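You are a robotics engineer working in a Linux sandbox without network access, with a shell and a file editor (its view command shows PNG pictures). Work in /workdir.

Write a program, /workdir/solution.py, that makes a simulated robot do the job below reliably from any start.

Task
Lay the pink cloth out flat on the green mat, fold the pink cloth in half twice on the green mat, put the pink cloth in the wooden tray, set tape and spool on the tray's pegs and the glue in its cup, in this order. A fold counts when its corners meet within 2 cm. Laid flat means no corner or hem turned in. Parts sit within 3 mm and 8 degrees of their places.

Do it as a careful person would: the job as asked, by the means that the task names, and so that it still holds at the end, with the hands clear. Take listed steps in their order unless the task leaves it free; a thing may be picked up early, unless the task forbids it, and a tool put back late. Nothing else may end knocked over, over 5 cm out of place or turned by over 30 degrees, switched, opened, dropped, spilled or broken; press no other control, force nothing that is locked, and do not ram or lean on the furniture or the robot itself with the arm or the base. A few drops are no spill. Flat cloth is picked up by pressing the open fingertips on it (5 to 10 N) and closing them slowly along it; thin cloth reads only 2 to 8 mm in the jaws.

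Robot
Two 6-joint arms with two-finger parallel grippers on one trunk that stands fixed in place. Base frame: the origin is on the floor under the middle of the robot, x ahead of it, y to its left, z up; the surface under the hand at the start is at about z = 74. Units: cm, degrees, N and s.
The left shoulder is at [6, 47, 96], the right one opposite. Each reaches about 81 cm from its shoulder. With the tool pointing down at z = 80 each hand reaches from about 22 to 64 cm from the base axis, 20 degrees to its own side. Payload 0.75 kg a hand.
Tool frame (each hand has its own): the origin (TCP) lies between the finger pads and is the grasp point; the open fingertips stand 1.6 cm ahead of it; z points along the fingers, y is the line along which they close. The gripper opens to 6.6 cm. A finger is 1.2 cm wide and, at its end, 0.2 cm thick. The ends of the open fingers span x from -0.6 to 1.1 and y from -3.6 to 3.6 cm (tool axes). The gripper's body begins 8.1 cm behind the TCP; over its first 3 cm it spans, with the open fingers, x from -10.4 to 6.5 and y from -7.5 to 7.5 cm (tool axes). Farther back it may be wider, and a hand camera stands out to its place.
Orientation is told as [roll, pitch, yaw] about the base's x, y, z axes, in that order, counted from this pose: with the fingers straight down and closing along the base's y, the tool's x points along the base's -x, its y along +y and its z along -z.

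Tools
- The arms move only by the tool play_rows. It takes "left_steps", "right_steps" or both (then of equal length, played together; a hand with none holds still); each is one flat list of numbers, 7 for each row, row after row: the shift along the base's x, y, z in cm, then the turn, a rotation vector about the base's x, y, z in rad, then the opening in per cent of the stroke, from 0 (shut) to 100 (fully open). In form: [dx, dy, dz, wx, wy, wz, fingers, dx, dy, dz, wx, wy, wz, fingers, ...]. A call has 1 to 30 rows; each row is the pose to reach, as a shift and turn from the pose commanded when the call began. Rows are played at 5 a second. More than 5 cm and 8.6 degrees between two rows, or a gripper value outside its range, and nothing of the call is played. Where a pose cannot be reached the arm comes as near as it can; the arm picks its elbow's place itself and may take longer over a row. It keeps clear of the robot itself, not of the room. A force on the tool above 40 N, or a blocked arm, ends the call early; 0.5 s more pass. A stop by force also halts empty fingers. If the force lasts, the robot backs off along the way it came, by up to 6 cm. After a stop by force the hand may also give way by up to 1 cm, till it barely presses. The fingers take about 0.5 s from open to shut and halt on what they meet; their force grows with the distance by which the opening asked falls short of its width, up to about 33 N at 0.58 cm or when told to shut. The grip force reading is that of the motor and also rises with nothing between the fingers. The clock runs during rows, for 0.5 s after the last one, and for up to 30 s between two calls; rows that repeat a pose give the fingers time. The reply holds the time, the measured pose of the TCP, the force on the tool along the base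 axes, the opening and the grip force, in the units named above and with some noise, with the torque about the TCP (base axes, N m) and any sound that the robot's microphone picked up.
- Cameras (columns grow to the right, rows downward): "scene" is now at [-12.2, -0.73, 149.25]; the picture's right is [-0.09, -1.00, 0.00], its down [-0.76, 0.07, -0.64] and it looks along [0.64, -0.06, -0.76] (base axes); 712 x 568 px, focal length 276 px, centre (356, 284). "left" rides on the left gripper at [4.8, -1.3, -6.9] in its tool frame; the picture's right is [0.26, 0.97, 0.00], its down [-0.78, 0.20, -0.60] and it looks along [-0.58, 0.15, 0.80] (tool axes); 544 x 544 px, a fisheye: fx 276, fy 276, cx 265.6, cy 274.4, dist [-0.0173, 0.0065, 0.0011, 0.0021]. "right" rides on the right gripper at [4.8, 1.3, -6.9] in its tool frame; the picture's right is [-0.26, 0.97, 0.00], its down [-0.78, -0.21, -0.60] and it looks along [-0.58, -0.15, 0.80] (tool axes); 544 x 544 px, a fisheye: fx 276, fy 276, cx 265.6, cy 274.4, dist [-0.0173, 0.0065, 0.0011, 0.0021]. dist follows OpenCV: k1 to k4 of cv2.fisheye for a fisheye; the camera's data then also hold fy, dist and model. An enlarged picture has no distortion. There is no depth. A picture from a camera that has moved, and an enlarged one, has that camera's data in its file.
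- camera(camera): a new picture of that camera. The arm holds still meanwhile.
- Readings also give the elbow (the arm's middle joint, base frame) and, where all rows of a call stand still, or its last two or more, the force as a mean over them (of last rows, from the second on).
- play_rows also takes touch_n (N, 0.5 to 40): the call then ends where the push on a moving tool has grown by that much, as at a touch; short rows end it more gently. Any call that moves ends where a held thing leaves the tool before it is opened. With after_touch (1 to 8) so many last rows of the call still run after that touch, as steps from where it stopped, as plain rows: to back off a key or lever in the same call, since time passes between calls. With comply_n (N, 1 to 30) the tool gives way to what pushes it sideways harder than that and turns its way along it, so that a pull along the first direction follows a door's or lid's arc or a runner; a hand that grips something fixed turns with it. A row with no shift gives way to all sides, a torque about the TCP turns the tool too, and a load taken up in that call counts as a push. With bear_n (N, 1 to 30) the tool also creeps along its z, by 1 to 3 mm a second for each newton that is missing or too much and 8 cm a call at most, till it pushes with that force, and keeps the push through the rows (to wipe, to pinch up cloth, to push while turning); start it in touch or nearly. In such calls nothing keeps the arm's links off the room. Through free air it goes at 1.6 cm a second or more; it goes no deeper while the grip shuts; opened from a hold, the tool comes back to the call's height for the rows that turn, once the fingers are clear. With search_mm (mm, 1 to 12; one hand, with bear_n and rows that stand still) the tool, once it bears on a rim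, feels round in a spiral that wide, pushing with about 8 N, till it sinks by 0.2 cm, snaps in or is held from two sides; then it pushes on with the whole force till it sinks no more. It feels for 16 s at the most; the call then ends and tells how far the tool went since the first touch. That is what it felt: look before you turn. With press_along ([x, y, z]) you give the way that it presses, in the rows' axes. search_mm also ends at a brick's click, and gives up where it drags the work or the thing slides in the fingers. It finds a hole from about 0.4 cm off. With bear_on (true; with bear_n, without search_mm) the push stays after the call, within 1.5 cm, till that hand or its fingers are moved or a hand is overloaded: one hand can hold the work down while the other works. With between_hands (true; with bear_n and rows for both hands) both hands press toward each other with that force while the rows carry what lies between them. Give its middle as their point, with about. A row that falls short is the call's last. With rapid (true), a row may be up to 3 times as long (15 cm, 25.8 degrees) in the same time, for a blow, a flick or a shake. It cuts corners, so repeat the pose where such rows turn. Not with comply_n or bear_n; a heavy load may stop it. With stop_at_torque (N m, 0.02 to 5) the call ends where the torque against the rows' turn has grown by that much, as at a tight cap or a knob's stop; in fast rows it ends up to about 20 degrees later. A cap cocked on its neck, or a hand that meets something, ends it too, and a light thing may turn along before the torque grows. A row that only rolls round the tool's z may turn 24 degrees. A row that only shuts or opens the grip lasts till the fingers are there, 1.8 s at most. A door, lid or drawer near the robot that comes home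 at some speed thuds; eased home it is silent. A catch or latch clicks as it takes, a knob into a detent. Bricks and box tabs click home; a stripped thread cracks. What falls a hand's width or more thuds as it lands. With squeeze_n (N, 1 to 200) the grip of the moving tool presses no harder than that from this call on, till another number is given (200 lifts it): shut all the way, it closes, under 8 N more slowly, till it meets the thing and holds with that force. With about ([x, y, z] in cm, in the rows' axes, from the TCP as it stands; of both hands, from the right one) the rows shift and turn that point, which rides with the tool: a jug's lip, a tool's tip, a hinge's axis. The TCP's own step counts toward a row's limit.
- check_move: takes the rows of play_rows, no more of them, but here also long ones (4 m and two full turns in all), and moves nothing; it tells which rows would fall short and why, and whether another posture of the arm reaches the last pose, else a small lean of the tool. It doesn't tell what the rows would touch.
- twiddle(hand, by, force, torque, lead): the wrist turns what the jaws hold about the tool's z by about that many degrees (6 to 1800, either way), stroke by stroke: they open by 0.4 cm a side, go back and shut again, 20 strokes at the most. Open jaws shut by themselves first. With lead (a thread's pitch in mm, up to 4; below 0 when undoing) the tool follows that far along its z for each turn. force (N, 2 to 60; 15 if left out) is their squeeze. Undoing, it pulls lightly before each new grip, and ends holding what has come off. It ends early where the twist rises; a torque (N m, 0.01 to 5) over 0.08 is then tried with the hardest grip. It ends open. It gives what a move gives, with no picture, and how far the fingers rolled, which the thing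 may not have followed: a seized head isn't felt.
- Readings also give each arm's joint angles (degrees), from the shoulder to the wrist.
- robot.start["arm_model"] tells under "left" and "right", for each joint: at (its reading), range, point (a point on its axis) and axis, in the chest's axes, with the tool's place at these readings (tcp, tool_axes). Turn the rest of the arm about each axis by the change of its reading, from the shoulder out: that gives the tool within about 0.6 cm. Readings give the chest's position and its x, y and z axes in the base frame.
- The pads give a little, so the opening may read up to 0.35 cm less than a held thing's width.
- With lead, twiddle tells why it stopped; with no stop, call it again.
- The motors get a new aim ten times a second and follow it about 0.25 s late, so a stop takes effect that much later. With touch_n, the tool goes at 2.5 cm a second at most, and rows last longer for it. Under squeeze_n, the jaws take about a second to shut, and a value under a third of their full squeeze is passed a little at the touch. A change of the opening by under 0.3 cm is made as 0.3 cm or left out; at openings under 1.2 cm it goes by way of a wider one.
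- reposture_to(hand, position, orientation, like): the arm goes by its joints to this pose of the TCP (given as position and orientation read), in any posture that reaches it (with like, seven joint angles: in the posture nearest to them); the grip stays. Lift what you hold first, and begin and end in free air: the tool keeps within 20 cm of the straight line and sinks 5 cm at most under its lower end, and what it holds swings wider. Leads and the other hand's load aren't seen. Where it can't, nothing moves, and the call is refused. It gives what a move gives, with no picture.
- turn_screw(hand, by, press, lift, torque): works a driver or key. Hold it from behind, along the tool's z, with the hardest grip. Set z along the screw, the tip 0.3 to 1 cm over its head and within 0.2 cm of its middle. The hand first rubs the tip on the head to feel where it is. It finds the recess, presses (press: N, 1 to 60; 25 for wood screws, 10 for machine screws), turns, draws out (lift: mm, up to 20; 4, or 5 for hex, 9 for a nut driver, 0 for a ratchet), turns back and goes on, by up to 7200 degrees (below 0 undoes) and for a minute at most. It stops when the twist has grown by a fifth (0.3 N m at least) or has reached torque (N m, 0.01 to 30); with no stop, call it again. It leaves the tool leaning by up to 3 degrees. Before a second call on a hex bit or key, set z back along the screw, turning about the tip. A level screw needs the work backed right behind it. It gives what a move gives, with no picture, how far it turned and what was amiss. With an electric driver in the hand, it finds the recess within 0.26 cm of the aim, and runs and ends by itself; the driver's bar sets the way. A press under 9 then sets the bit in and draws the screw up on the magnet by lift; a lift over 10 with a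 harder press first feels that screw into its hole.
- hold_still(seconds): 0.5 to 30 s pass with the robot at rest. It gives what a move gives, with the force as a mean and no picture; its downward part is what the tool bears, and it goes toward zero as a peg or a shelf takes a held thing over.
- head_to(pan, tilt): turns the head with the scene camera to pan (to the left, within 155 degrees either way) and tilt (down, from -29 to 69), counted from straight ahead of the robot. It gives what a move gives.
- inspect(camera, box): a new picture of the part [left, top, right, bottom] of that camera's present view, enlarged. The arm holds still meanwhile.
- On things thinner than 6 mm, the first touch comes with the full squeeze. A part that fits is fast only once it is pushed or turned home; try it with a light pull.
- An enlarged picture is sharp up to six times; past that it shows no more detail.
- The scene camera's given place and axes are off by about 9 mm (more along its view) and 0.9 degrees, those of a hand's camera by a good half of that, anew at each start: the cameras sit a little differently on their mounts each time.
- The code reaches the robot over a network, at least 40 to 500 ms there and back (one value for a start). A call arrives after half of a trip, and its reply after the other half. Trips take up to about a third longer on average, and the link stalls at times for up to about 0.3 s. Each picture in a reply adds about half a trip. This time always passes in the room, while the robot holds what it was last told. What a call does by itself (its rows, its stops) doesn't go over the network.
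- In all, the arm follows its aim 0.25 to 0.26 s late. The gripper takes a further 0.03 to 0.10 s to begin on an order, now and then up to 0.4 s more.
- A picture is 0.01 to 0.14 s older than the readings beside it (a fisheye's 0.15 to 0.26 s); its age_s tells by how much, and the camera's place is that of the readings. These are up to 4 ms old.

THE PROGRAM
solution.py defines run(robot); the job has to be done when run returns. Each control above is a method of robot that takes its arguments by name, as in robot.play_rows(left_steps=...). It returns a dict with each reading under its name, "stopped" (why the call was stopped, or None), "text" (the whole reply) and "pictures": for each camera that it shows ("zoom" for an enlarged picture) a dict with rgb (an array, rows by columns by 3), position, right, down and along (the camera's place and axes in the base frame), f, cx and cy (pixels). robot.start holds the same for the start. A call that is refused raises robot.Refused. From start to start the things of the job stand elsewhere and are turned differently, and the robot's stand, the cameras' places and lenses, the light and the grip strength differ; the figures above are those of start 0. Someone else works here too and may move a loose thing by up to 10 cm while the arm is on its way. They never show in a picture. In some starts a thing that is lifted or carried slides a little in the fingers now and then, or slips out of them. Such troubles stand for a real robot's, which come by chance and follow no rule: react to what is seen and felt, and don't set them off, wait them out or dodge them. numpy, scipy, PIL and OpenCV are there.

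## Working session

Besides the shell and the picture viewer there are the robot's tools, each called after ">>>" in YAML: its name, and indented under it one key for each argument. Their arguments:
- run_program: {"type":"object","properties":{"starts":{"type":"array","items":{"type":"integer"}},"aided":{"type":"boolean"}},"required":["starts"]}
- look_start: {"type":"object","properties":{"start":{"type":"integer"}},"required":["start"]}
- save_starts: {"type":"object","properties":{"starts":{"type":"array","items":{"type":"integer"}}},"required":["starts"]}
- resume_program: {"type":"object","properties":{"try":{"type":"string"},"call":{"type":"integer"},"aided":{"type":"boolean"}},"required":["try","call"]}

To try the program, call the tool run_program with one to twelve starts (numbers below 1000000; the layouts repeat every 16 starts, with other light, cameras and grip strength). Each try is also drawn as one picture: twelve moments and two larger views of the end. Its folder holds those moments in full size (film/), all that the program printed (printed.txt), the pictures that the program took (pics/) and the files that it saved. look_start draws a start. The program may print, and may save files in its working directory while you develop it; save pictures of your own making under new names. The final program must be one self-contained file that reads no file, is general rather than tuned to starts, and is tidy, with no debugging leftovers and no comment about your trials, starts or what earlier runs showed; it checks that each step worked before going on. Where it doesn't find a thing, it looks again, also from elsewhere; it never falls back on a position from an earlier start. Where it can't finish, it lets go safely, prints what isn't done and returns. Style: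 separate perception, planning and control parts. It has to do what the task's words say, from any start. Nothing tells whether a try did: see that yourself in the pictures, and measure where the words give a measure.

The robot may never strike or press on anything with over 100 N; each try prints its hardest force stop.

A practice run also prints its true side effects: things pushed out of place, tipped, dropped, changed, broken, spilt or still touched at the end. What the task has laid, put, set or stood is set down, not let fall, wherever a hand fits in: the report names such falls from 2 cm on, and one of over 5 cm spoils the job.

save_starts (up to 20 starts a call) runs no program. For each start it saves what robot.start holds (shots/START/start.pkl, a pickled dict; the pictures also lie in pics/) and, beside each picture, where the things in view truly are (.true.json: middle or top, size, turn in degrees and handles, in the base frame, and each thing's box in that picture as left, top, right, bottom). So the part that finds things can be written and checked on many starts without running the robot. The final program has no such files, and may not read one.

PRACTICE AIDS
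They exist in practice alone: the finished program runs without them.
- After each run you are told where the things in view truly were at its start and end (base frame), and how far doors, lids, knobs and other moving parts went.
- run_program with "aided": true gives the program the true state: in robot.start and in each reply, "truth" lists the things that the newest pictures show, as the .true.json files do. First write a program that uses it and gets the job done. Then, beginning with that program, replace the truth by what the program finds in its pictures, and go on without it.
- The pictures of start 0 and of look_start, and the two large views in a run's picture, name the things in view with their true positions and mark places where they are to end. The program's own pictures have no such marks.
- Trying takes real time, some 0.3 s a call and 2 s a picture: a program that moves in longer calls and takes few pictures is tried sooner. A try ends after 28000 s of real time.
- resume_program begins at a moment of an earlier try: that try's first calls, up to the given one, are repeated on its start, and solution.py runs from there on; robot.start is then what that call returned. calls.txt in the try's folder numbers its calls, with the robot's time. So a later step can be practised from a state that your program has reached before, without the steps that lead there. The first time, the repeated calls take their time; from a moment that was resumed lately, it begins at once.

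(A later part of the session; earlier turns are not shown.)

View /tmp/m.png

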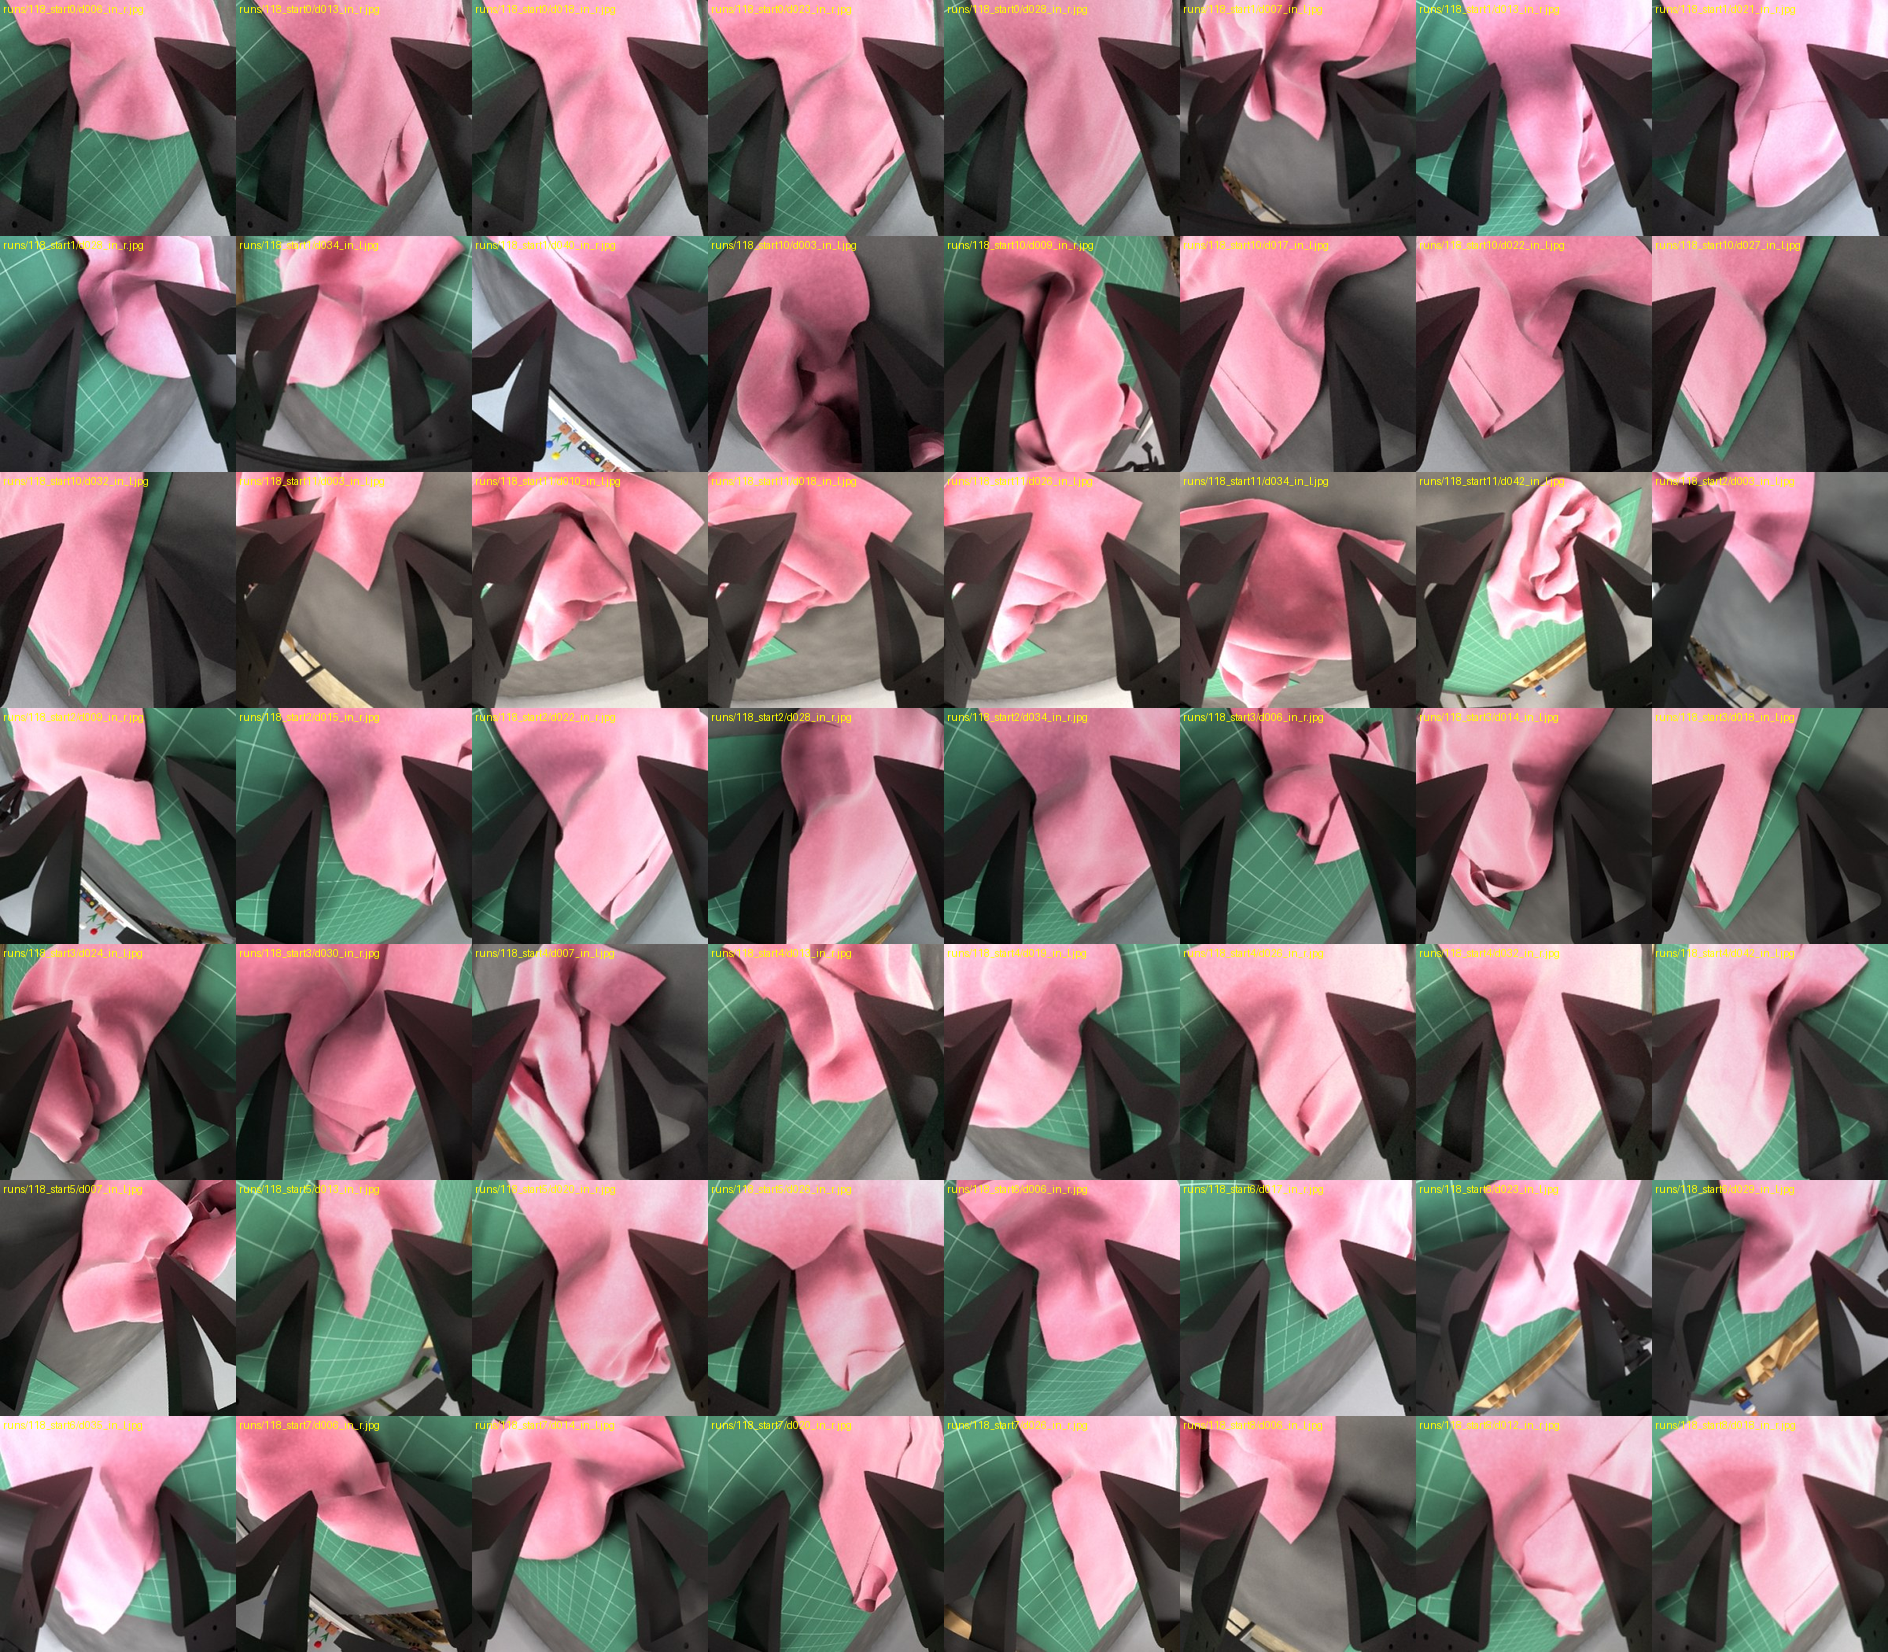

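```bash
cd /workdir; cat dev/brief.py; python3 dev/brief.py runs/141_start{3,4,12,15,1,5} | cut -c1-1900
```

```text
import sys,re
for d in sys.argv[1:]:
    out=[]
    for l in open(d+'/log.txt'):
        l=l.strip()
        m=re.match(r'\[(\d+) (\d+)s\]\s+(.*)',l)
        if not m:
            if 'Error' in l: out.append('<'+l[:60]+'>')
            continue
        c,t,x=m.groups()
        if x.startswith('look'):
            p=x.split(); last=f"{p[1][1:4]}:{p[3] if len(p)>3 else ''}"
            if '-q' not in sys.argv: out.append(last)
        elif x.startswith('take'):
            out.append(''.join(a.upper()+b.lower() for a,b in re.findall(r"\('(.)\w+', '(.)",x))+('+' if '-> True' in x else '-'+x[x.rfind('['):].replace(' ','')))
        elif x.startswith('STAGE'):
            n=x.split()[1]; out.append((f"\n  [{c} {t}s] " if n in('find_diagonal','lay_from_end','fold_once','take_packet','run') else '')+{'find_diagonal':'HEAP','lay_from_end':'END','take_open_corners':'arch','take_crease_end':'crease','turn_over':'flip','turn_strip':'rot','run':'PARTS'}.get(n,n))
        elif x.startswith('flat?'): g=re.search(r'TRUE.*sides \[([^\]]*)\]',x); out.append('FLAT='+x.split()[3]+x.split()[1][0]+(g and '(%.1f)'%min(map(float,g.group(1).split())) or ''))
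        elif x.startswith('folded?'): g=re.search(r'gap ([\d.]+)',x); out.append('F%s=%s(%s)'%(x.split()[1],x.split()[3],g and g.group(1)))
        elif x.startswith(('UNTANGLE','SHORT','STOP','spreading','start','stow','sett','gave','folding','STOWED')): out.append('<'+(x.replace('stopped in row ','r').replace('the force on the tool ','')[:44])+'>')
        elif x.startswith('inserted'): out.append('ins'+x.split()[1][0])
        elif x.startswith('real'): out.append(f'end {t}s')
    print('==',d,' '.join(out))
== runs/141_start3 001:0.24 
  [21 30s] HEAP Lb-[0.0,6.56] 002:0.23 Lb+ trail 003:0.28 Rb+ find_end 004:0.46 Rb+ 005:0.59 006:0.61 FLAT=17.79F(0.0) 
  [86 224s] END LpRp-[0.0,0.24] <spreading: a corner is not in the hand> 007:0.62 FLAT=18.24F(0.0) 
  [94 250s] HEAP Lb-[0.0,6.18] 008:0.62 Lb+ trail 009:0.24 010:0.26 Lb+ trail 011:0.22 012:0.25 Rb+ trail 013:0.34 Lb+ find_end 014:0.38 Rb-[0.2,0.0] 015:0.40 Rb-[0.2,0.0] 016:0.40 Rb-[0.2,0.0] 017:0.40 <spreading: the hand found no hold> 018:0.40 
  [218 590s] HEAP Rb+ trail 019:0.34 Lb+ find_end 020:0.63 021:0.66 FLAT=14.76F(17.0) 
  [250 685s] END LbRb+ 022:0.91 FLAT=1.80F(30.0) <gave up cloth SystemError('time')> 
  [275 755s] PARTS <STOP r6 (right hand): changed by as much as > <STOP r3 (right hand): it sank and bears agai> insT <STOP r5 (right hand): changed by as much as > <STOP r3 (right hand): it sank and bears agai> insT insT end 869s
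== runs/141_start4 001:0.30 
  [21 24s] HEAP Lb+ trail 002:0.39 Rb+ find_end 003:0.50 Lb+ 004:0.71 Rb+ 005:0.51 Rb-[0.18,0.0] 006:0.49 Rp-[0.18,0.0] 007:0.50 Rb+ 008:0.62 009:0.63 FLAT=7.43F(17.5) 
  [122 308s] END <SHORT left [40.09 -6.99 74.91] [40.3  -5.41 > <SHORT right [63.15 -5.05 75.07] [61.72 -5.62> LpRp-[0.0,0.0] <spreading: a corner is not in the hand> 010:0.63 FLAT=7.42F(17.5) 
  [130 327s] END <STOP r19 (left hand): the arm was blocked (a> <spreading: r19 (left hand): the arm was bloc> 011:0.63 FLAT=7.44F(17.5) 
  [134 337s] END <SHORT left [40.19 -6.97 74.91] [39.44 -5.57 > <SHORT right [63.14 -4.87 75.07] [62.3  -5.97> LpRp-[0.0,0.0] <spreading: a corner is not in the hand> 012:0.63 FLAT=7.42F(17.5) 
  [142 355s] END <SHORT left [40.1  -7.02 74.91] [39.73 -5.56 > <SHORT right [63.15 -5.05 75.07] [62.24 -5.76> LpRp-[0.0,0.0] <spreading: a corner is not in the hand> 013:0.63 FLAT=7.44F(17.5) 
  [150 373s] HEAP Rb-[6.16,0.0] 014:0.58 Lb+ trail 015:0.30 Rb+ trail 016:0.33 Lb+ trail 017:0.32 Rb-[0.22,0.0] 018:0.31 Rb-[0.22,0.0] 019:0.30 Rb-[0.22,0.0] 020:0.30 <spreading: the hand found no hold> 021:0.32 
  [255 644s] HEAP Rb-[6.16,0.0] 022:0.33 Rb+ trail 023:0.26 Lb+ find_end 024:0.28 Lp+ 025:0.28 Lb-[0.0,0.18] 026:0.29 Lb+ 027:0.43 Lb+ <spreading: the hands hold the cloth too clos> 028:0.57 <gave up cloth SystemError('time')> end 918s
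== runs/141_start12 001:0.26 
  [21 27s] HEAP Lb+ trail 002:0.38 Rb-[0.19,0.0] 003:0.37 Rb+ find_end 004:0.49 Rb+ 005:0.65 006:0.68 FLAT=8.50F(19.0) 
  [84 199s] END LbRb-[0.15,0.0] <spreading: a corner is not in the hand> 007:0.66 FLAT=7.03F(17.9) 
  [102 238s] END LbRb-[0.15,0.0] <spreading: a corner is not in the hand> 008:0.62 FLAT=7.63F(16.5) 
  [120 277s] END LbRb+ 009:0.79 FLAT=5.67F(24.1) 
  [145 348s] END LbRb+ 010:0.84 FLAT=3.51F(22.3) 
  [170 416s] HEAP Lb-[0.0,1.43] 011:0.85 Rb+ trail 012:0.34 Lb+ find_end 013:0.51 014:0.52 
  [218 537s] END LbRb-[0.0,0.0] <spreading: a corner is not in the hand> 015:0.53 
  [236 576s] END LbRb-[0.15,0.0] <spreading: a corner is not in the hand> 016:0.54 
  [254 615s] END LbRb-[0.15,0.0] <spreading: a corner is not in the hand> 017:0.53 
  [272 655s] HEAP Lb-[0.0,1.4] 018:0.57 Lb+ trail 019:0.33 <STOP r6 (right hand): changed by as much as > Rb+ find_end 020:0.66 021:0.68 FLAT=19.65F(0.0) <gave up cloth SystemError('time')> 
  [321 783s] PARTS <STOP r6 (right hand): changed by as much as > insT insT <STOP r5 (right hand): changed by as much as > <STOP r3 (right hand): it sank and bears agai> insT end 885s
== runs/141_start15 001:0.25 
  [21 31s] HEAP Lb+ trail 002:0.35 Rb+ find_end 003:0.40 Lb+ 004:0.29 Rb-[0.14,0.0] 005:0.31 <spreading: the hand found no hold> 006:0.32 
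  [85 216s] HEAP Lb+ trail 007:0.34 Rb+ find_end 008:0.29 <spreading: the hand found no hold> 009:0.30 
  [118 310s] HEAP Lb-[0.0,6.23] 010:0.30 Rb+ trail 011:0.27 012:0.30 Rb+ trail 013:0.33 Lb+ find_end 014:0.34 Lb+ 015:0.57 Rb+ 016:0.39 Lb+ 017:0.80 018:0.81 FLAT=7.51F(21.7) 
  [234 652s] END LpRp+ 019:0.73 FLAT=7.01F(15.2) 
  [245 686s] END LbRb+ 020:0.95 FLAT=1.68F(32.8) <gave up cloth SystemError('time')> 
  [271 754s] PARTS insT insT <STOP r6 (right hand): changed by as much as > insT end 866s
== runs/141_start1 001:0.29 
  [21 25s] HEAP Lb+ trail 002:0.35 Rb+ find_end 003:0.51 Rb+ 004:0.36 Rb+ 005:0.31 Rb+ 006:0.50 007:0.51 
  [105 262s] HEAP Lb+ trail 008:0.35 009:0.39 Lb+ trail 010:0.28 Rb-[0.14,0.0] 011:0.30 Rb+ find_end 012:0.32 Rb+ 013:0.81 014:0.83 FLAT=6.55F(17.8) 
  [186 482s] END LbRb+ 015:0.88 FLAT=3.73F(29.7) 
  [211 542s] END LbRb+ 016:0.99 FLAT=0.54T(34.5) 017:0.99 
  [236 603s] fold_once LbRb+ flip 019:0.49 023:0.48 F1=0.55(2.2) rot 024:0.50 F1=0.41(1.9) LbRb+ 026:0.40 flip 027:0.22 031:0.25 F2=1.12(2.8) <starting over with the cloth: the cloth does> 032:0.25 <gave up cloth SystemError('time')> 
  [310 740s] PARTS insT <STOP r4 (right hand): the held thing left th> <setting: r4 (right hand): the held thing lef> <STOP r4 (right hand): changed by as much as > <STOP r3 (right hand): it sank and bears agai> insT <STOP r5 (right hand): changed by as much as > <STOP r3 (right hand): it sank and bears agai> insT end 861s
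== runs/141_start5 001:0.31 
  [21 29s] HEAP Lb+ trail 002:0.44 <spreading: the cloth has slipped out> 003:0.45 
  [39 78s] HEAP Rb+ trail 004:0.35 Lb-[0.0,0.16] 005:0.34 Lb+ find_end 006:0.50 Lb+ 007:0.35 Lb+ 008:0.35 Lb+ 009:0.54 010:0.56 
  [133 343s] HEAP Lb+ trail 011:0.41 Rb+ find_end 012:0.49 Rb+ 013:0.71 014:0.74 FLAT=5.63F(21.4) 
  [181 480s] END LbRb-[0.19,0.0] <spreading: a corner is not in the hand> 015:0.74 FLAT=6.69F(21.0) 
  [199 520s] END LbRb+ 016:0.85 FLAT=3.60F(27.1) 
  [224 585s] END LbRb+ 017:0.88 FLAT=3.28F(27.5) 
  [249 651s] END LbRb-[0.19,0.0] <spreading: a corner is not in the hand> 018:0.87 FLAT=3.63F(27.2) 
  [267 692s] END LbRb+ 019:0.83 FLAT=4.69F(24.5) <gave up cloth SystemError('time')> 
  [293 757s] PARTS insT <STOP r5 (right hand): changed by as much as > <STOP r3 (right hand): it sank and bears agai> insT <STOP r6 (right hand): changed by as much as > <STOP r3 (right hand): it sank and bears agai> insT end 867s
```

```bash
cd /workdir; ls; wc -l src/*; cat src/10_base.py src/40_arm.py
```

```text
__pycache__
dev
old
pics
runs
shots
solution.py
src
start0
   298 src/10_base.py
   181 src/20_cloth_vision.py
   174 src/30_part_vision.py
   178 src/40_arm.py
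   244 src/50_plan.py
    59 src/55_part_plan.py
   308 src/60_control.py
   324 src/70_spread.py
   190 src/75_fold.py
   125 src/90_parts.py
    33 src/95_job.py
  2114 total
"""Spread, fold and stow a cloth, then set tape, spool and glue on the tray's fittings.

Parts: geometry, perception, arm model, planning, control, and the steps of the job.
Units are cm, degrees and N in the base frame; joint angles are in radians.
"""
import copy
import itertools
import math
from typing import NamedTuple

import cv2
import numpy as np
from scipy.optimize import least_squares
from scipy.spatial.transform import Rotation

SIDES = ("left", "right")
OTHER = {"left": "right", "right": "left"}
SIGN = {"left": 1.0, "right": -1.0}
UP = np.array([0.0, 0.0, 1.0])
DOWNWARD = [0, 0, -1]

TABLE_Z = 74.0
MAT_Z = 74.2
MAT_HALF = 23.0                  # the mat's lines are 2 cm apart and end 2 cm inside its edge
CLOTH = 35.0                     # the side of the square cloth
STROKE = 6.6
TIP_AHEAD = 1.6                  # from the TCP to the fingertips
TIP_CORNER_X = 0.93              # tool x of the fingertip corner that the hand camera sees
TIPS = np.array([0.35, 0.0, TIP_AHEAD])
TOOL_DOWN = np.diag([-1.0, 1.0, -1.0])


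class Trouble(Exception):
    """A step did not go as planned and has to be looked at again."""


class Spoilt(Exception):
    """The cloth has lost its shape or place and has to be spread out afresh."""


# ======================================================================== geometry

def norm(v):
    return float(np.linalg.norm(v))


def unit(v):
    return np.asarray(v, float) / max(norm(v), 1e-9)


def wrap(angle, period=360.0):
    return (angle + period / 2) % period - period / 2


def bearing(v):
    return math.degrees(math.atan2(v[1], v[0]))


def toward(angle):
    return np.array([math.cos(math.radians(angle)), math.sin(math.radians(angle))])


def cross2(a, b):
    return a[..., 0] * b[..., 1] - a[..., 1] * b[..., 0]


def at(xy, z):
    return np.array([xy[0], xy[1], z], float)


def turn(axes, angles):
    return Rotation.from_euler(axes, angles, degrees=True).as_matrix()


def turn_by(vector):
    return Rotation.from_rotvec(vector).as_matrix()


def turn_vector(matrix):
    return Rotation.from_matrix(matrix).as_rotvec()


class Frame(NamedTuple):
    """A place and heading on the table."""
    origin: np.ndarray
    yaw: float

    def to_base(self, local):
        return np.asarray(local, float) @ turn("z", self.yaw)[:2, :2].T + self.origin

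    def to_local(self, xy):
        return (np.asarray(xy, float)[..., :2] - self.origin) @ turn("z", self.yaw)[:2, :2]


class View:
    """A picture with its camera's lens and pose."""

    def __init__(self, picture):
        self.rgb = np.ascontiguousarray(picture["rgb"])
        self.p = np.array(picture["position"], float)
        axes = np.array([picture["right"], picture["down"], picture["along"]], float).T
        self.R = Rotation.from_matrix(axes).as_matrix()
        self.f = float(picture["f"])
        self.centre = np.array([picture["cx"], picture["cy"]], float) - 0.5
        fisheye = picture.get("model") == "fisheye"
        self.lens = [*np.asarray(picture["dist"], float)[::-1], 1.0] if fisheye else None

    def posed(self, p, R):
        view = copy.copy(self)
        view.p, view.R = p, R
        return view

    def rays(self, pixels):
        m = (np.asarray(pixels, float) - self.centre) / self.f
        radius = np.maximum(np.linalg.norm(m, axis=-1, keepdims=True), 1e-9)
        angle = np.arctan(radius)
        if self.lens is not None:
            for _ in range(8):
                angle = radius / np.polyval(self.lens, angle * angle)
        return np.concatenate([m / radius * np.sin(angle), np.cos(angle)], -1) @ self.R.T

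    def on_level(self, pixels, z):
        rays = self.rays(pixels)
        return (self.p + rays * ((z - self.p[2]) / np.minimum(rays[..., 2:], -1e-3)))[..., :2]

    def pixels(self, points):
        q = (np.asarray(points, float) - self.p) @ self.R
        if self.lens is None:
            return q[..., :2] / np.maximum(q[..., 2:], 1e-3) * self.f + self.centre
        radius = np.maximum(np.linalg.norm(q[..., :2], axis=-1, keepdims=True), 1e-9)
        angle = np.arctan2(radius, q[..., 2:])
        return q[..., :2] / radius * angle * np.polyval(self.lens, angle * angle) * self.f + self.centre

    def shows(self, points):
        """Which points lie within the picture, and within a fisheye's circle."""
        pixels = self.pixels(points)
        inside = np.all((pixels > 4) & (pixels < np.array(self.rgb.shape[1::-1]) - 5), -1)
        return inside & (self.lens is None or np.linalg.norm(pixels - self.centre, axis=-1) < 1.05 * self.f)

    def sample(self, image, points):
        uv = self.pixels(points).astype(np.float32)
        return cv2.remap(image, uv[..., 0], uv[..., 1], cv2.INTER_LINEAR)


class TopView:
    """A square of one level, redrawn from above: far is up and left is left."""

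    def __init__(self, view, centre, half, z, cell=0.1):
        self.corner, self.cell = np.asarray(centre[:2], float) + half, cell
        steps = np.arange(int(2 * half / cell)) * cell
        x, y = np.meshgrid(self.corner[0] - steps, self.corner[1] - steps, indexing="ij")
        self.points = np.stack([x, y, np.full_like(x, z)], -1)
        self.rgb = view.sample(view.rgb, self.points)

    def to_base(self, pixels):
        return self.corner - np.asarray(pixels, float)[..., ::-1] * self.cell

    def to_pixels(self, xy):
        return ((self.corner - np.asarray(xy, float)[..., :2]) / self.cell)[..., ::-1]


# ======================================================================== perception: mat and fingers

def colour_mask(rgb, hues, saturation, value, blur=1.0):
    """Pixels with a hue (0 to 180, may wrap round) in this range and enough colour and light."""
    h, s, v = cv2.split(cv2.cvtColor(cv2.GaussianBlur(rgb, (0, 0), blur), cv2.COLOR_RGB2HSV))
    within = (h.astype(int) - hues[0]) % 180 <= (hues[1] - hues[0]) % 180
    return (within & (s >= saturation) & (v >= value)).astype(np.uint8)


def disc(size):
    return cv2.getStructuringElement(cv2.MORPH_ELLIPSE, (size, size))


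def largest_contour(mask):
    contours, _ = cv2.findContours(mask, cv2.RETR_EXTERNAL, cv2.CHAIN_APPROX_NONE)
    return max(contours, key=cv2.contourArea) if contours else None


def mat_mask(rgb):
    return cv2.morphologyEx(colour_mask(rgb, (66, 95), 45, 35, 1.5), cv2.MORPH_CLOSE, disc(5))


def line_points(rgb):
    """Points on the mat's bright lines, with the lines' directions, in pixels."""
    light = np.log(cv2.GaussianBlur(rgb[..., :2].astype(np.float32).sum(2), (0, 0), 1.3) + 8)
    gx, gy = (cv2.Sobel(light, cv2.CV_32F, *order) / 8 for order in ((1, 0), (0, 1)))
    xx, xy, yy = (cv2.Sobel(light, cv2.CV_32F, *order) / 4 for order in ((2, 0), (1, 1), (0, 2)))
    spread = np.hypot((xx - yy) / 2, xy)
    across, along = (xx + yy) / 2 - spread, (xx + yy) / 2 + spread
    angle = 0.5 * np.arctan2(-2 * xy, yy - xx)
    offset = -(gx * np.cos(angle) + gy * np.sin(angle)) / np.minimum(across, -1e-6)
    crest = (across < -0.008) & (np.abs(along) < -0.25 * across) & (np.abs(offset) < 0.55)
    v, u = np.nonzero(crest & (cv2.erode(mat_mask(rgb), disc(11)) > 0))
    keep = slice(None, None, max(1, len(u) // 2000))
    v, u = v[keep], u[keep]
    normal = np.c_[np.cos(angle[v, u]), np.sin(angle[v, u])]
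    return np.c_[u, v] + normal * offset[v, u][:, None], normal[:, ::-1] * [1, -1]


def fit_grid(view, yaw, rough):
    """Camera pose from the mat's lines.

    Returns the camera's axes in the mat's frame, its place over the mat's middle modulo the
    2 cm pitch, and its height; None if too few lines fit. With rough, the given axes may be
    several degrees off.
    """
    pixels, tangents = line_points(view.rgb)
    to_mat = turn("z", -yaw)
    rays = view.rays(pixels) @ to_mat.T
    planes = np.cross(rays, view.rays(pixels + tangents) @ to_mat.T)
    steep = rays[:, 2] < -0.4
    rays, planes = rays[steep], planes[steep] / np.linalg.norm(planes[steep], axis=1, keepdims=True)
    if len(rays) < 150:
        return None

    def slant(w):
        turned = planes @ turn_by(w).T
        return turned[:, :2][np.arange(len(turned)), np.abs(turned[:, :2]).argmin(1)]

    w = np.zeros(3)
    for scale in (0.1, 0.03) if rough else ():
        w = least_squares(lambda w: np.r_[slant(w), 0.3 * w], w, loss="cauchy", f_scale=scale).x
    straight = np.abs(slant(w)) < 0.12
    axis = np.abs((planes @ turn_by(w).T)[straight, :2]).argmax(1)
    rays = rays[straight]
    if min(axis.sum(), (1 - axis).sum()) < 50:
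        return None
    weight = rays[:, 2] ** 2

    def slopes(w):
        turned = rays @ turn_by(w).T
        return turned[np.arange(len(rays)), axis] / -turned[:, 2]

    def misses(x):
        return wrap(x[5] * slopes(x[:3]) + x[3:5][axis] + 1.0, 2.0) * weight

    height = view.p[2] - MAT_Z
    heights = height + np.arange(-1.0, 1.0, 0.015) * (2.5 + 0.03 * height)
    waves = np.exp(1j * np.pi * heights[:, None] * slopes(w)) * weight
    sums = np.stack([waves[:, axis == k].sum(1) for k in (0, 1)], 1)
    best = np.abs(sums).sum(1).argmax()
    x = np.r_[w, 1.0 - np.angle(sums[best]) / np.pi, heights[best]]
    for scale in (0.2, 0.05):
        x = least_squares(misses, x, loss="cauchy", f_scale=scale).x
    if np.mean(np.abs(misses(x)) / weight < 0.15) < 0.8:
        return None
    return turn_by(x[:3]) @ to_mat @ view.R, x[3:5], x[5]


def find_mat(view):
    """The mat's frame, from its far and side edges: the robot may hide the near one."""
    top = TopView(view, (50.0, 0.0), 60.0, MAT_Z, 0.15)
    contour = largest_contour(cv2.morphologyEx(mat_mask(top.rgb), cv2.MORPH_OPEN, disc(15)))
    if contour is None or cv2.contourArea(contour) * top.cell ** 2 < 1.5 * MAT_HALF ** 2:
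        return None
    edge = top.to_base(contour[:, 0]).astype(np.float32)
    box = cv2.boxPoints(cv2.minAreaRect(edge))
    axes = Frame(np.zeros(2), wrap(bearing(box[1] - box[0]), 90.0))
    local = axes.to_local(edge)
    middle = [local[:, 0].max() - MAT_HALF, (local[:, 1].max() + local[:, 1].min()) / 2]
    return Frame(axes.to_base(middle), axes.yaw)


def locate_on_mat(view, mat):
    """The view with the camera pose that the mat's lines and edges give, or None."""
    fit = fit_grid(view, mat.yaw, rough=True)
    if fit is None:
        return None
    R, phase, height = fit
    guess = mat.to_local(view.p)
    guess = guess + wrap(phase - guess, 2.0)
    pixels = np.mgrid[4:view.rgb.shape[1]:4, 4:view.rgb.shape[0]:4].reshape(2, -1).T
    green = mat_mask(view.rgb)[pixels[:, 1], pixels[:, 0]] > 0
    lit = green | (view.rgb[pixels[:, 1], pixels[:, 0]].max(1) > 45)
    ground = view.posed(at(guess, height), R).on_level(pixels[lit], 0.0)
    shifts = np.array(list(itertools.product((-4.0, -2.0, 0.0, 2.0, 4.0), repeat=2)))
    wrong = [np.sum((np.abs(ground + s).max(1) < MAT_HALF) != green[lit]) + 3 * s @ s for s in shifts]
    place = mat.to_base(guess + shifts[np.argmin(wrong)])
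    return view.posed(at(place, MAT_Z + height), turn("z", mat.yaw) @ R)


def find_fingertips(view):
    """Pixels of the two open fingertips' corners; the view is posed in the tool frame."""
    light = np.log(cv2.GaussianBlur(view.rgb[..., 1], (0, 0), 0.8).astype(np.float32) + 12)
    light = np.clip((light - 2.4) * 80, 0, 255).astype(np.uint8)
    tips = []
    for sign in (-1, 1):
        corner = np.array([TIP_CORNER_X, sign * STROKE / 2, TIP_AHEAD])
        start = view.pixels(corner).round().astype(int) - 55
        window = light[start[1]:start[1] + 110, start[0]:start[0] + 110]
        _, dark = cv2.threshold(window, 0, 1, cv2.THRESH_BINARY_INV + cv2.THRESH_OTSU)
        edge = largest_contour(dark)[:, 0] + start
        outward = unit(view.pixels(corner + [0.1, -0.05 * sign, 0.05]) - view.pixels(corner))
        reach = edge @ outward
        tips.append(edge[reach > reach.max() - 1.0].mean(0) + 1.5 * outward)
    return np.array(tips)


# ======================================================================== arm model

class Place(NamedTuple):
    """Where a hand is to be: its fingertips, its front's heading, and the fingers' tilt to the front and left."""
    p: np.ndarray
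    heading: float
    tilt: float = 0.0
    roll: float = 0.0

    def moved(self, shift):
        return self._replace(p=self.p + shift)

    def at_height(self, z):
        return self._replace(p=at(self.p, z))


class Arm:
    """Kinematics of one arm, and the errors of its readings as learnt from views of the mat."""

    # Joint zeros (6), give under gravity (3), base shift (3), camera shift (3) and turn (3).
    USUAL = np.r_[np.radians([0, 1.0, -1.2, 0, 0, 0, -0.6, 1.9, 0.0]), np.zeros(9)]
    SPREAD = np.r_[np.radians([1.5, 1, 1, 4, 3, 4, 0.3, 0.4, 0.3]), 1.5, 1.5, 0.3, 0.7, 0.7, 0.9,
                   np.radians([0.4, 0.4, 0.4])]
    FRICTION = np.radians([0.22, 0.68, 0.52, 0.3, 0.42, 0.28])
    WRIST_REACH = 58.3
    MOST_SPIN = 145.0

    def __init__(self, side, start):
        model = start["arm_model"][side]
        points = np.array(model["point"], float)
        self.shoulder = np.array(start["chest position"], float) + points[1]
        self.upper, self.fore = norm(points[3] - points[1]), norm(points[5] - points[3])
        self.hand = norm(np.array(model["tcp"]) - points[5])
        self.side = side
        p, R = self.read_pose(start)
        camera = View(start["pictures"][side])
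        self.mount_p, self.mount_R = R.T @ (camera.p - p), R.T @ camera.R
        self.errors = self.USUAL.copy()
        self.sightings, self.tip_rays = [], []

    def read_pose(self, reply):
        return (np.array(reply[self.side + "_position"], float),
                turn("xyz", reply[self.side + "_orientation"]) @ TOOL_DOWN)

    def forward(self, q):
        q = np.asarray(q, float)
        waist, upper, fore = q[..., 0], q[..., 1], q[..., 1] + q[..., 2]
        R = (Rotation.from_euler("ZY", np.stack([waist, fore], -1))
             * Rotation.from_euler("ZYZ", q[..., 3:])).as_matrix()
        out = self.upper * np.sin(upper) + self.fore * np.sin(fore)
        rise = self.upper * np.cos(upper) + self.fore * np.cos(fore)
        wrist = self.shoulder + np.stack([out * np.cos(waist), out * np.sin(waist), rise], -1)
        return wrist + self.hand * R[..., 2], R

    def inverse(self, p, R):
        wrist = p - self.hand * R[:, 2] - self.shoulder
        a, b = self.upper, self.fore
        d = min(norm(wrist), a + b - 0.3)
        waist = math.atan2(wrist[1], wrist[0])
        upper = math.atan2(norm(wrist[:2]), wrist[2]) - math.acos((a * a + d * d - b * b) / (2 * a * d))
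        elbow = math.pi - math.acos((a * a + b * b - d * d) / (2 * a * b))
        forearm = Rotation.from_euler("ZY", [waist, upper + elbow])
        return np.r_[waist, upper, elbow, (forearm.inv() * Rotation.from_matrix(R)).as_euler("ZYZ")]

    def deviation(self, q, errors):
        """True minus read joint angles."""
        fore = q[..., 1] + q[..., 2]
        hand = 8.0 * np.sin(fore + q[..., 4])
        elbow = self.fore * np.sin(fore) + hand
        shoulder = self.upper * np.sin(q[..., 1]) + elbow
        zero = np.zeros_like(hand)
        give = np.stack([zero, errors[6] * shoulder, errors[7] * elbow, zero, errors[8] * hand, zero], -1)
        return errors[:6] + give / 50.0

    def true_pose(self, q, errors=None):
        errors = self.errors if errors is None else errors
        p, R = self.forward(q + self.deviation(q, errors))
        return p + errors[9:12], R

    def camera_pose(self, q, errors):
        p, R = self.true_pose(q, errors)
        return p + R @ (self.mount_p + errors[12:15]), R @ turn_by(errors[15:]) @ self.mount_R

    def joints_for(self, place):
        """The joint readings at which the hand truly is at this place."""
        R = self.rotation(place)
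        q = self.inverse(place.p - R @ TIPS - self.errors[9:12], R)
        return q - self.deviation(q, self.errors)

    def joints_at(self, view):
        R = view.R @ self.mount_R.T
        return self.inverse(view.p - R @ self.mount_p, R)

    def corrected(self, view):
        return view.posed(*self.camera_pose(self.joints_at(view), self.errors))

    def learn_fingertips(self, view):
        in_tool = view.posed(self.mount_p, self.mount_R)
        self.tip_rays.append(in_tool.rays(find_fingertips(in_tool)))

    def learn(self, view, located):
        """Take in one picture whose true camera pose is known, and fit the errors anew."""
        self.sightings.append((self.joints_at(view), located.p, located.R))
        q, places, axes = (np.array(column) for column in zip(*self.sightings))
        tips = np.array([[TIP_CORNER_X, sign * STROKE / 2, TIP_AHEAD] for sign in (-1, 1)])
        rays = np.median(self.tip_rays, 0) if self.tip_rays else np.zeros((2, 3))

        def misfit(x):
            errors = self.USUAL + x * self.SPREAD
            p, R = self.camera_pose(q, errors)
            tip_miss = np.cross(rays @ turn_by(errors[15:]).T, tips - self.mount_p - errors[12:15])
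            return np.r_[(p - places).ravel() / 0.06, turn_vector(R @ axes.transpose(0, 2, 1)).ravel() / 0.002,
                         tip_miss.ravel() / 0.03, x]

        start = (self.errors - self.USUAL) / self.SPREAD
        self.errors = self.USUAL + least_squares(misfit, start, loss="soft_l1", f_scale=3.0).x * self.SPREAD

    def azimuth(self, p):
        return bearing(np.asarray(p[:2]) - self.shoulder[:2])

    def spin(self, p, heading):
        return wrap(heading - self.azimuth(p))

    def track(self, start, end, turning, count):
        """Joint readings along a straight way on which the hand turns by this much against the arm."""
        places = []
        for u in np.linspace(0.0, 1.0, count):
            p = start.p + u * (end.p - start.p)
            heading = self.azimuth(p) + self.spin(start.p, start.heading) + u * turning
            places.append(Place(p, heading, *(start[2:] + u * np.subtract(end[2:], start[2:]))))
        return np.unwrap([self.joints_for(place) for place in places], axis=0)

    def way_round(self, start, end):
        """The turn from one heading to another that keeps the last joint within its range."""
        short = wrap(self.spin(end.p, end.heading) - self.spin(start.p, start.heading))
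        last = self.track(start, end, short, 5)[-1, 5]
        return short if abs(last) <= math.pi else short + math.copysign(360.0, last)

    def allowed(self, place):
        """The place with the nearest heading that the wrist's last joint can take."""
        spin = np.clip(self.spin(place.p, place.heading), -self.MOST_SPIN, self.MOST_SPIN)
        return place._replace(heading=self.azimuth(place.p) + spin)

    def upright(self, place):
        """The place with the fingers turned straight down, and its heading kept as far as the last joint allows."""
        last = math.degrees(self.joints_for(place)[5])
        spin = wrap(self.spin(place.p, place.heading) + last) - last
        return Place(place.p, self.azimuth(place.p) + np.clip(spin, -self.MOST_SPIN, self.MOST_SPIN))

    def overreach(self, p, fingers):
        """How far the wrist would be beyond its reach with the fingers pointing this way."""
        wrist = p - (self.hand + TIP_AHEAD) * fingers - self.errors[9:12]
        return np.linalg.norm(wrist - self.shoulder, axis=-1) - self.WRIST_REACH

    def rotation(self, place):
        """The tool's axes at a place, leaning outward by as much as the reach demands."""
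        R = turn("ZYX", [place.heading, -place.tilt, place.roll]) @ TOOL_DOWN
        if self.overreach(place.p, R[:, 2]) <= 0:
            return R
        axis = at(toward(self.azimuth(place.p) - 90.0), 0.0)
        leans = turn_by(np.radians(np.arange(0.0, 85.0, 0.5))[:, None] * axis) @ R
        beyond = np.maximum(self.overreach(place.p, leans[:, :, 2]), 0.0)
        return leans[beyond.argmin()]

    def can_take(self, *places):
        """Whether the hand can go through these places with its wrist well within reach and range."""
        if self.overreach(places[0].p, turn("ZYX", [places[0].heading, -places[0].tilt, places[0].roll]) @ -UP) > 1.5:
            return False
        twist, bend, spin = np.degrees(np.unwrap([self.joints_for(place)[3:] for place in places], axis=0)).T
        return max(abs(twist)) < 110.0 and 14.0 < min(bend) and max(bend) < 120.0 and max(abs(spin)) < 168.0

    def level_tilt(self, p, heading):
        """The least tilt that reaches p with both fingertips equally high, or None."""
        for tilt in sorted(range(-34, 45, 2), key=abs):
            if self.overreach(p, turn("ZY", [heading, -tilt]) @ -UP) <= -0.2:
                return float(tilt)
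        return None
```

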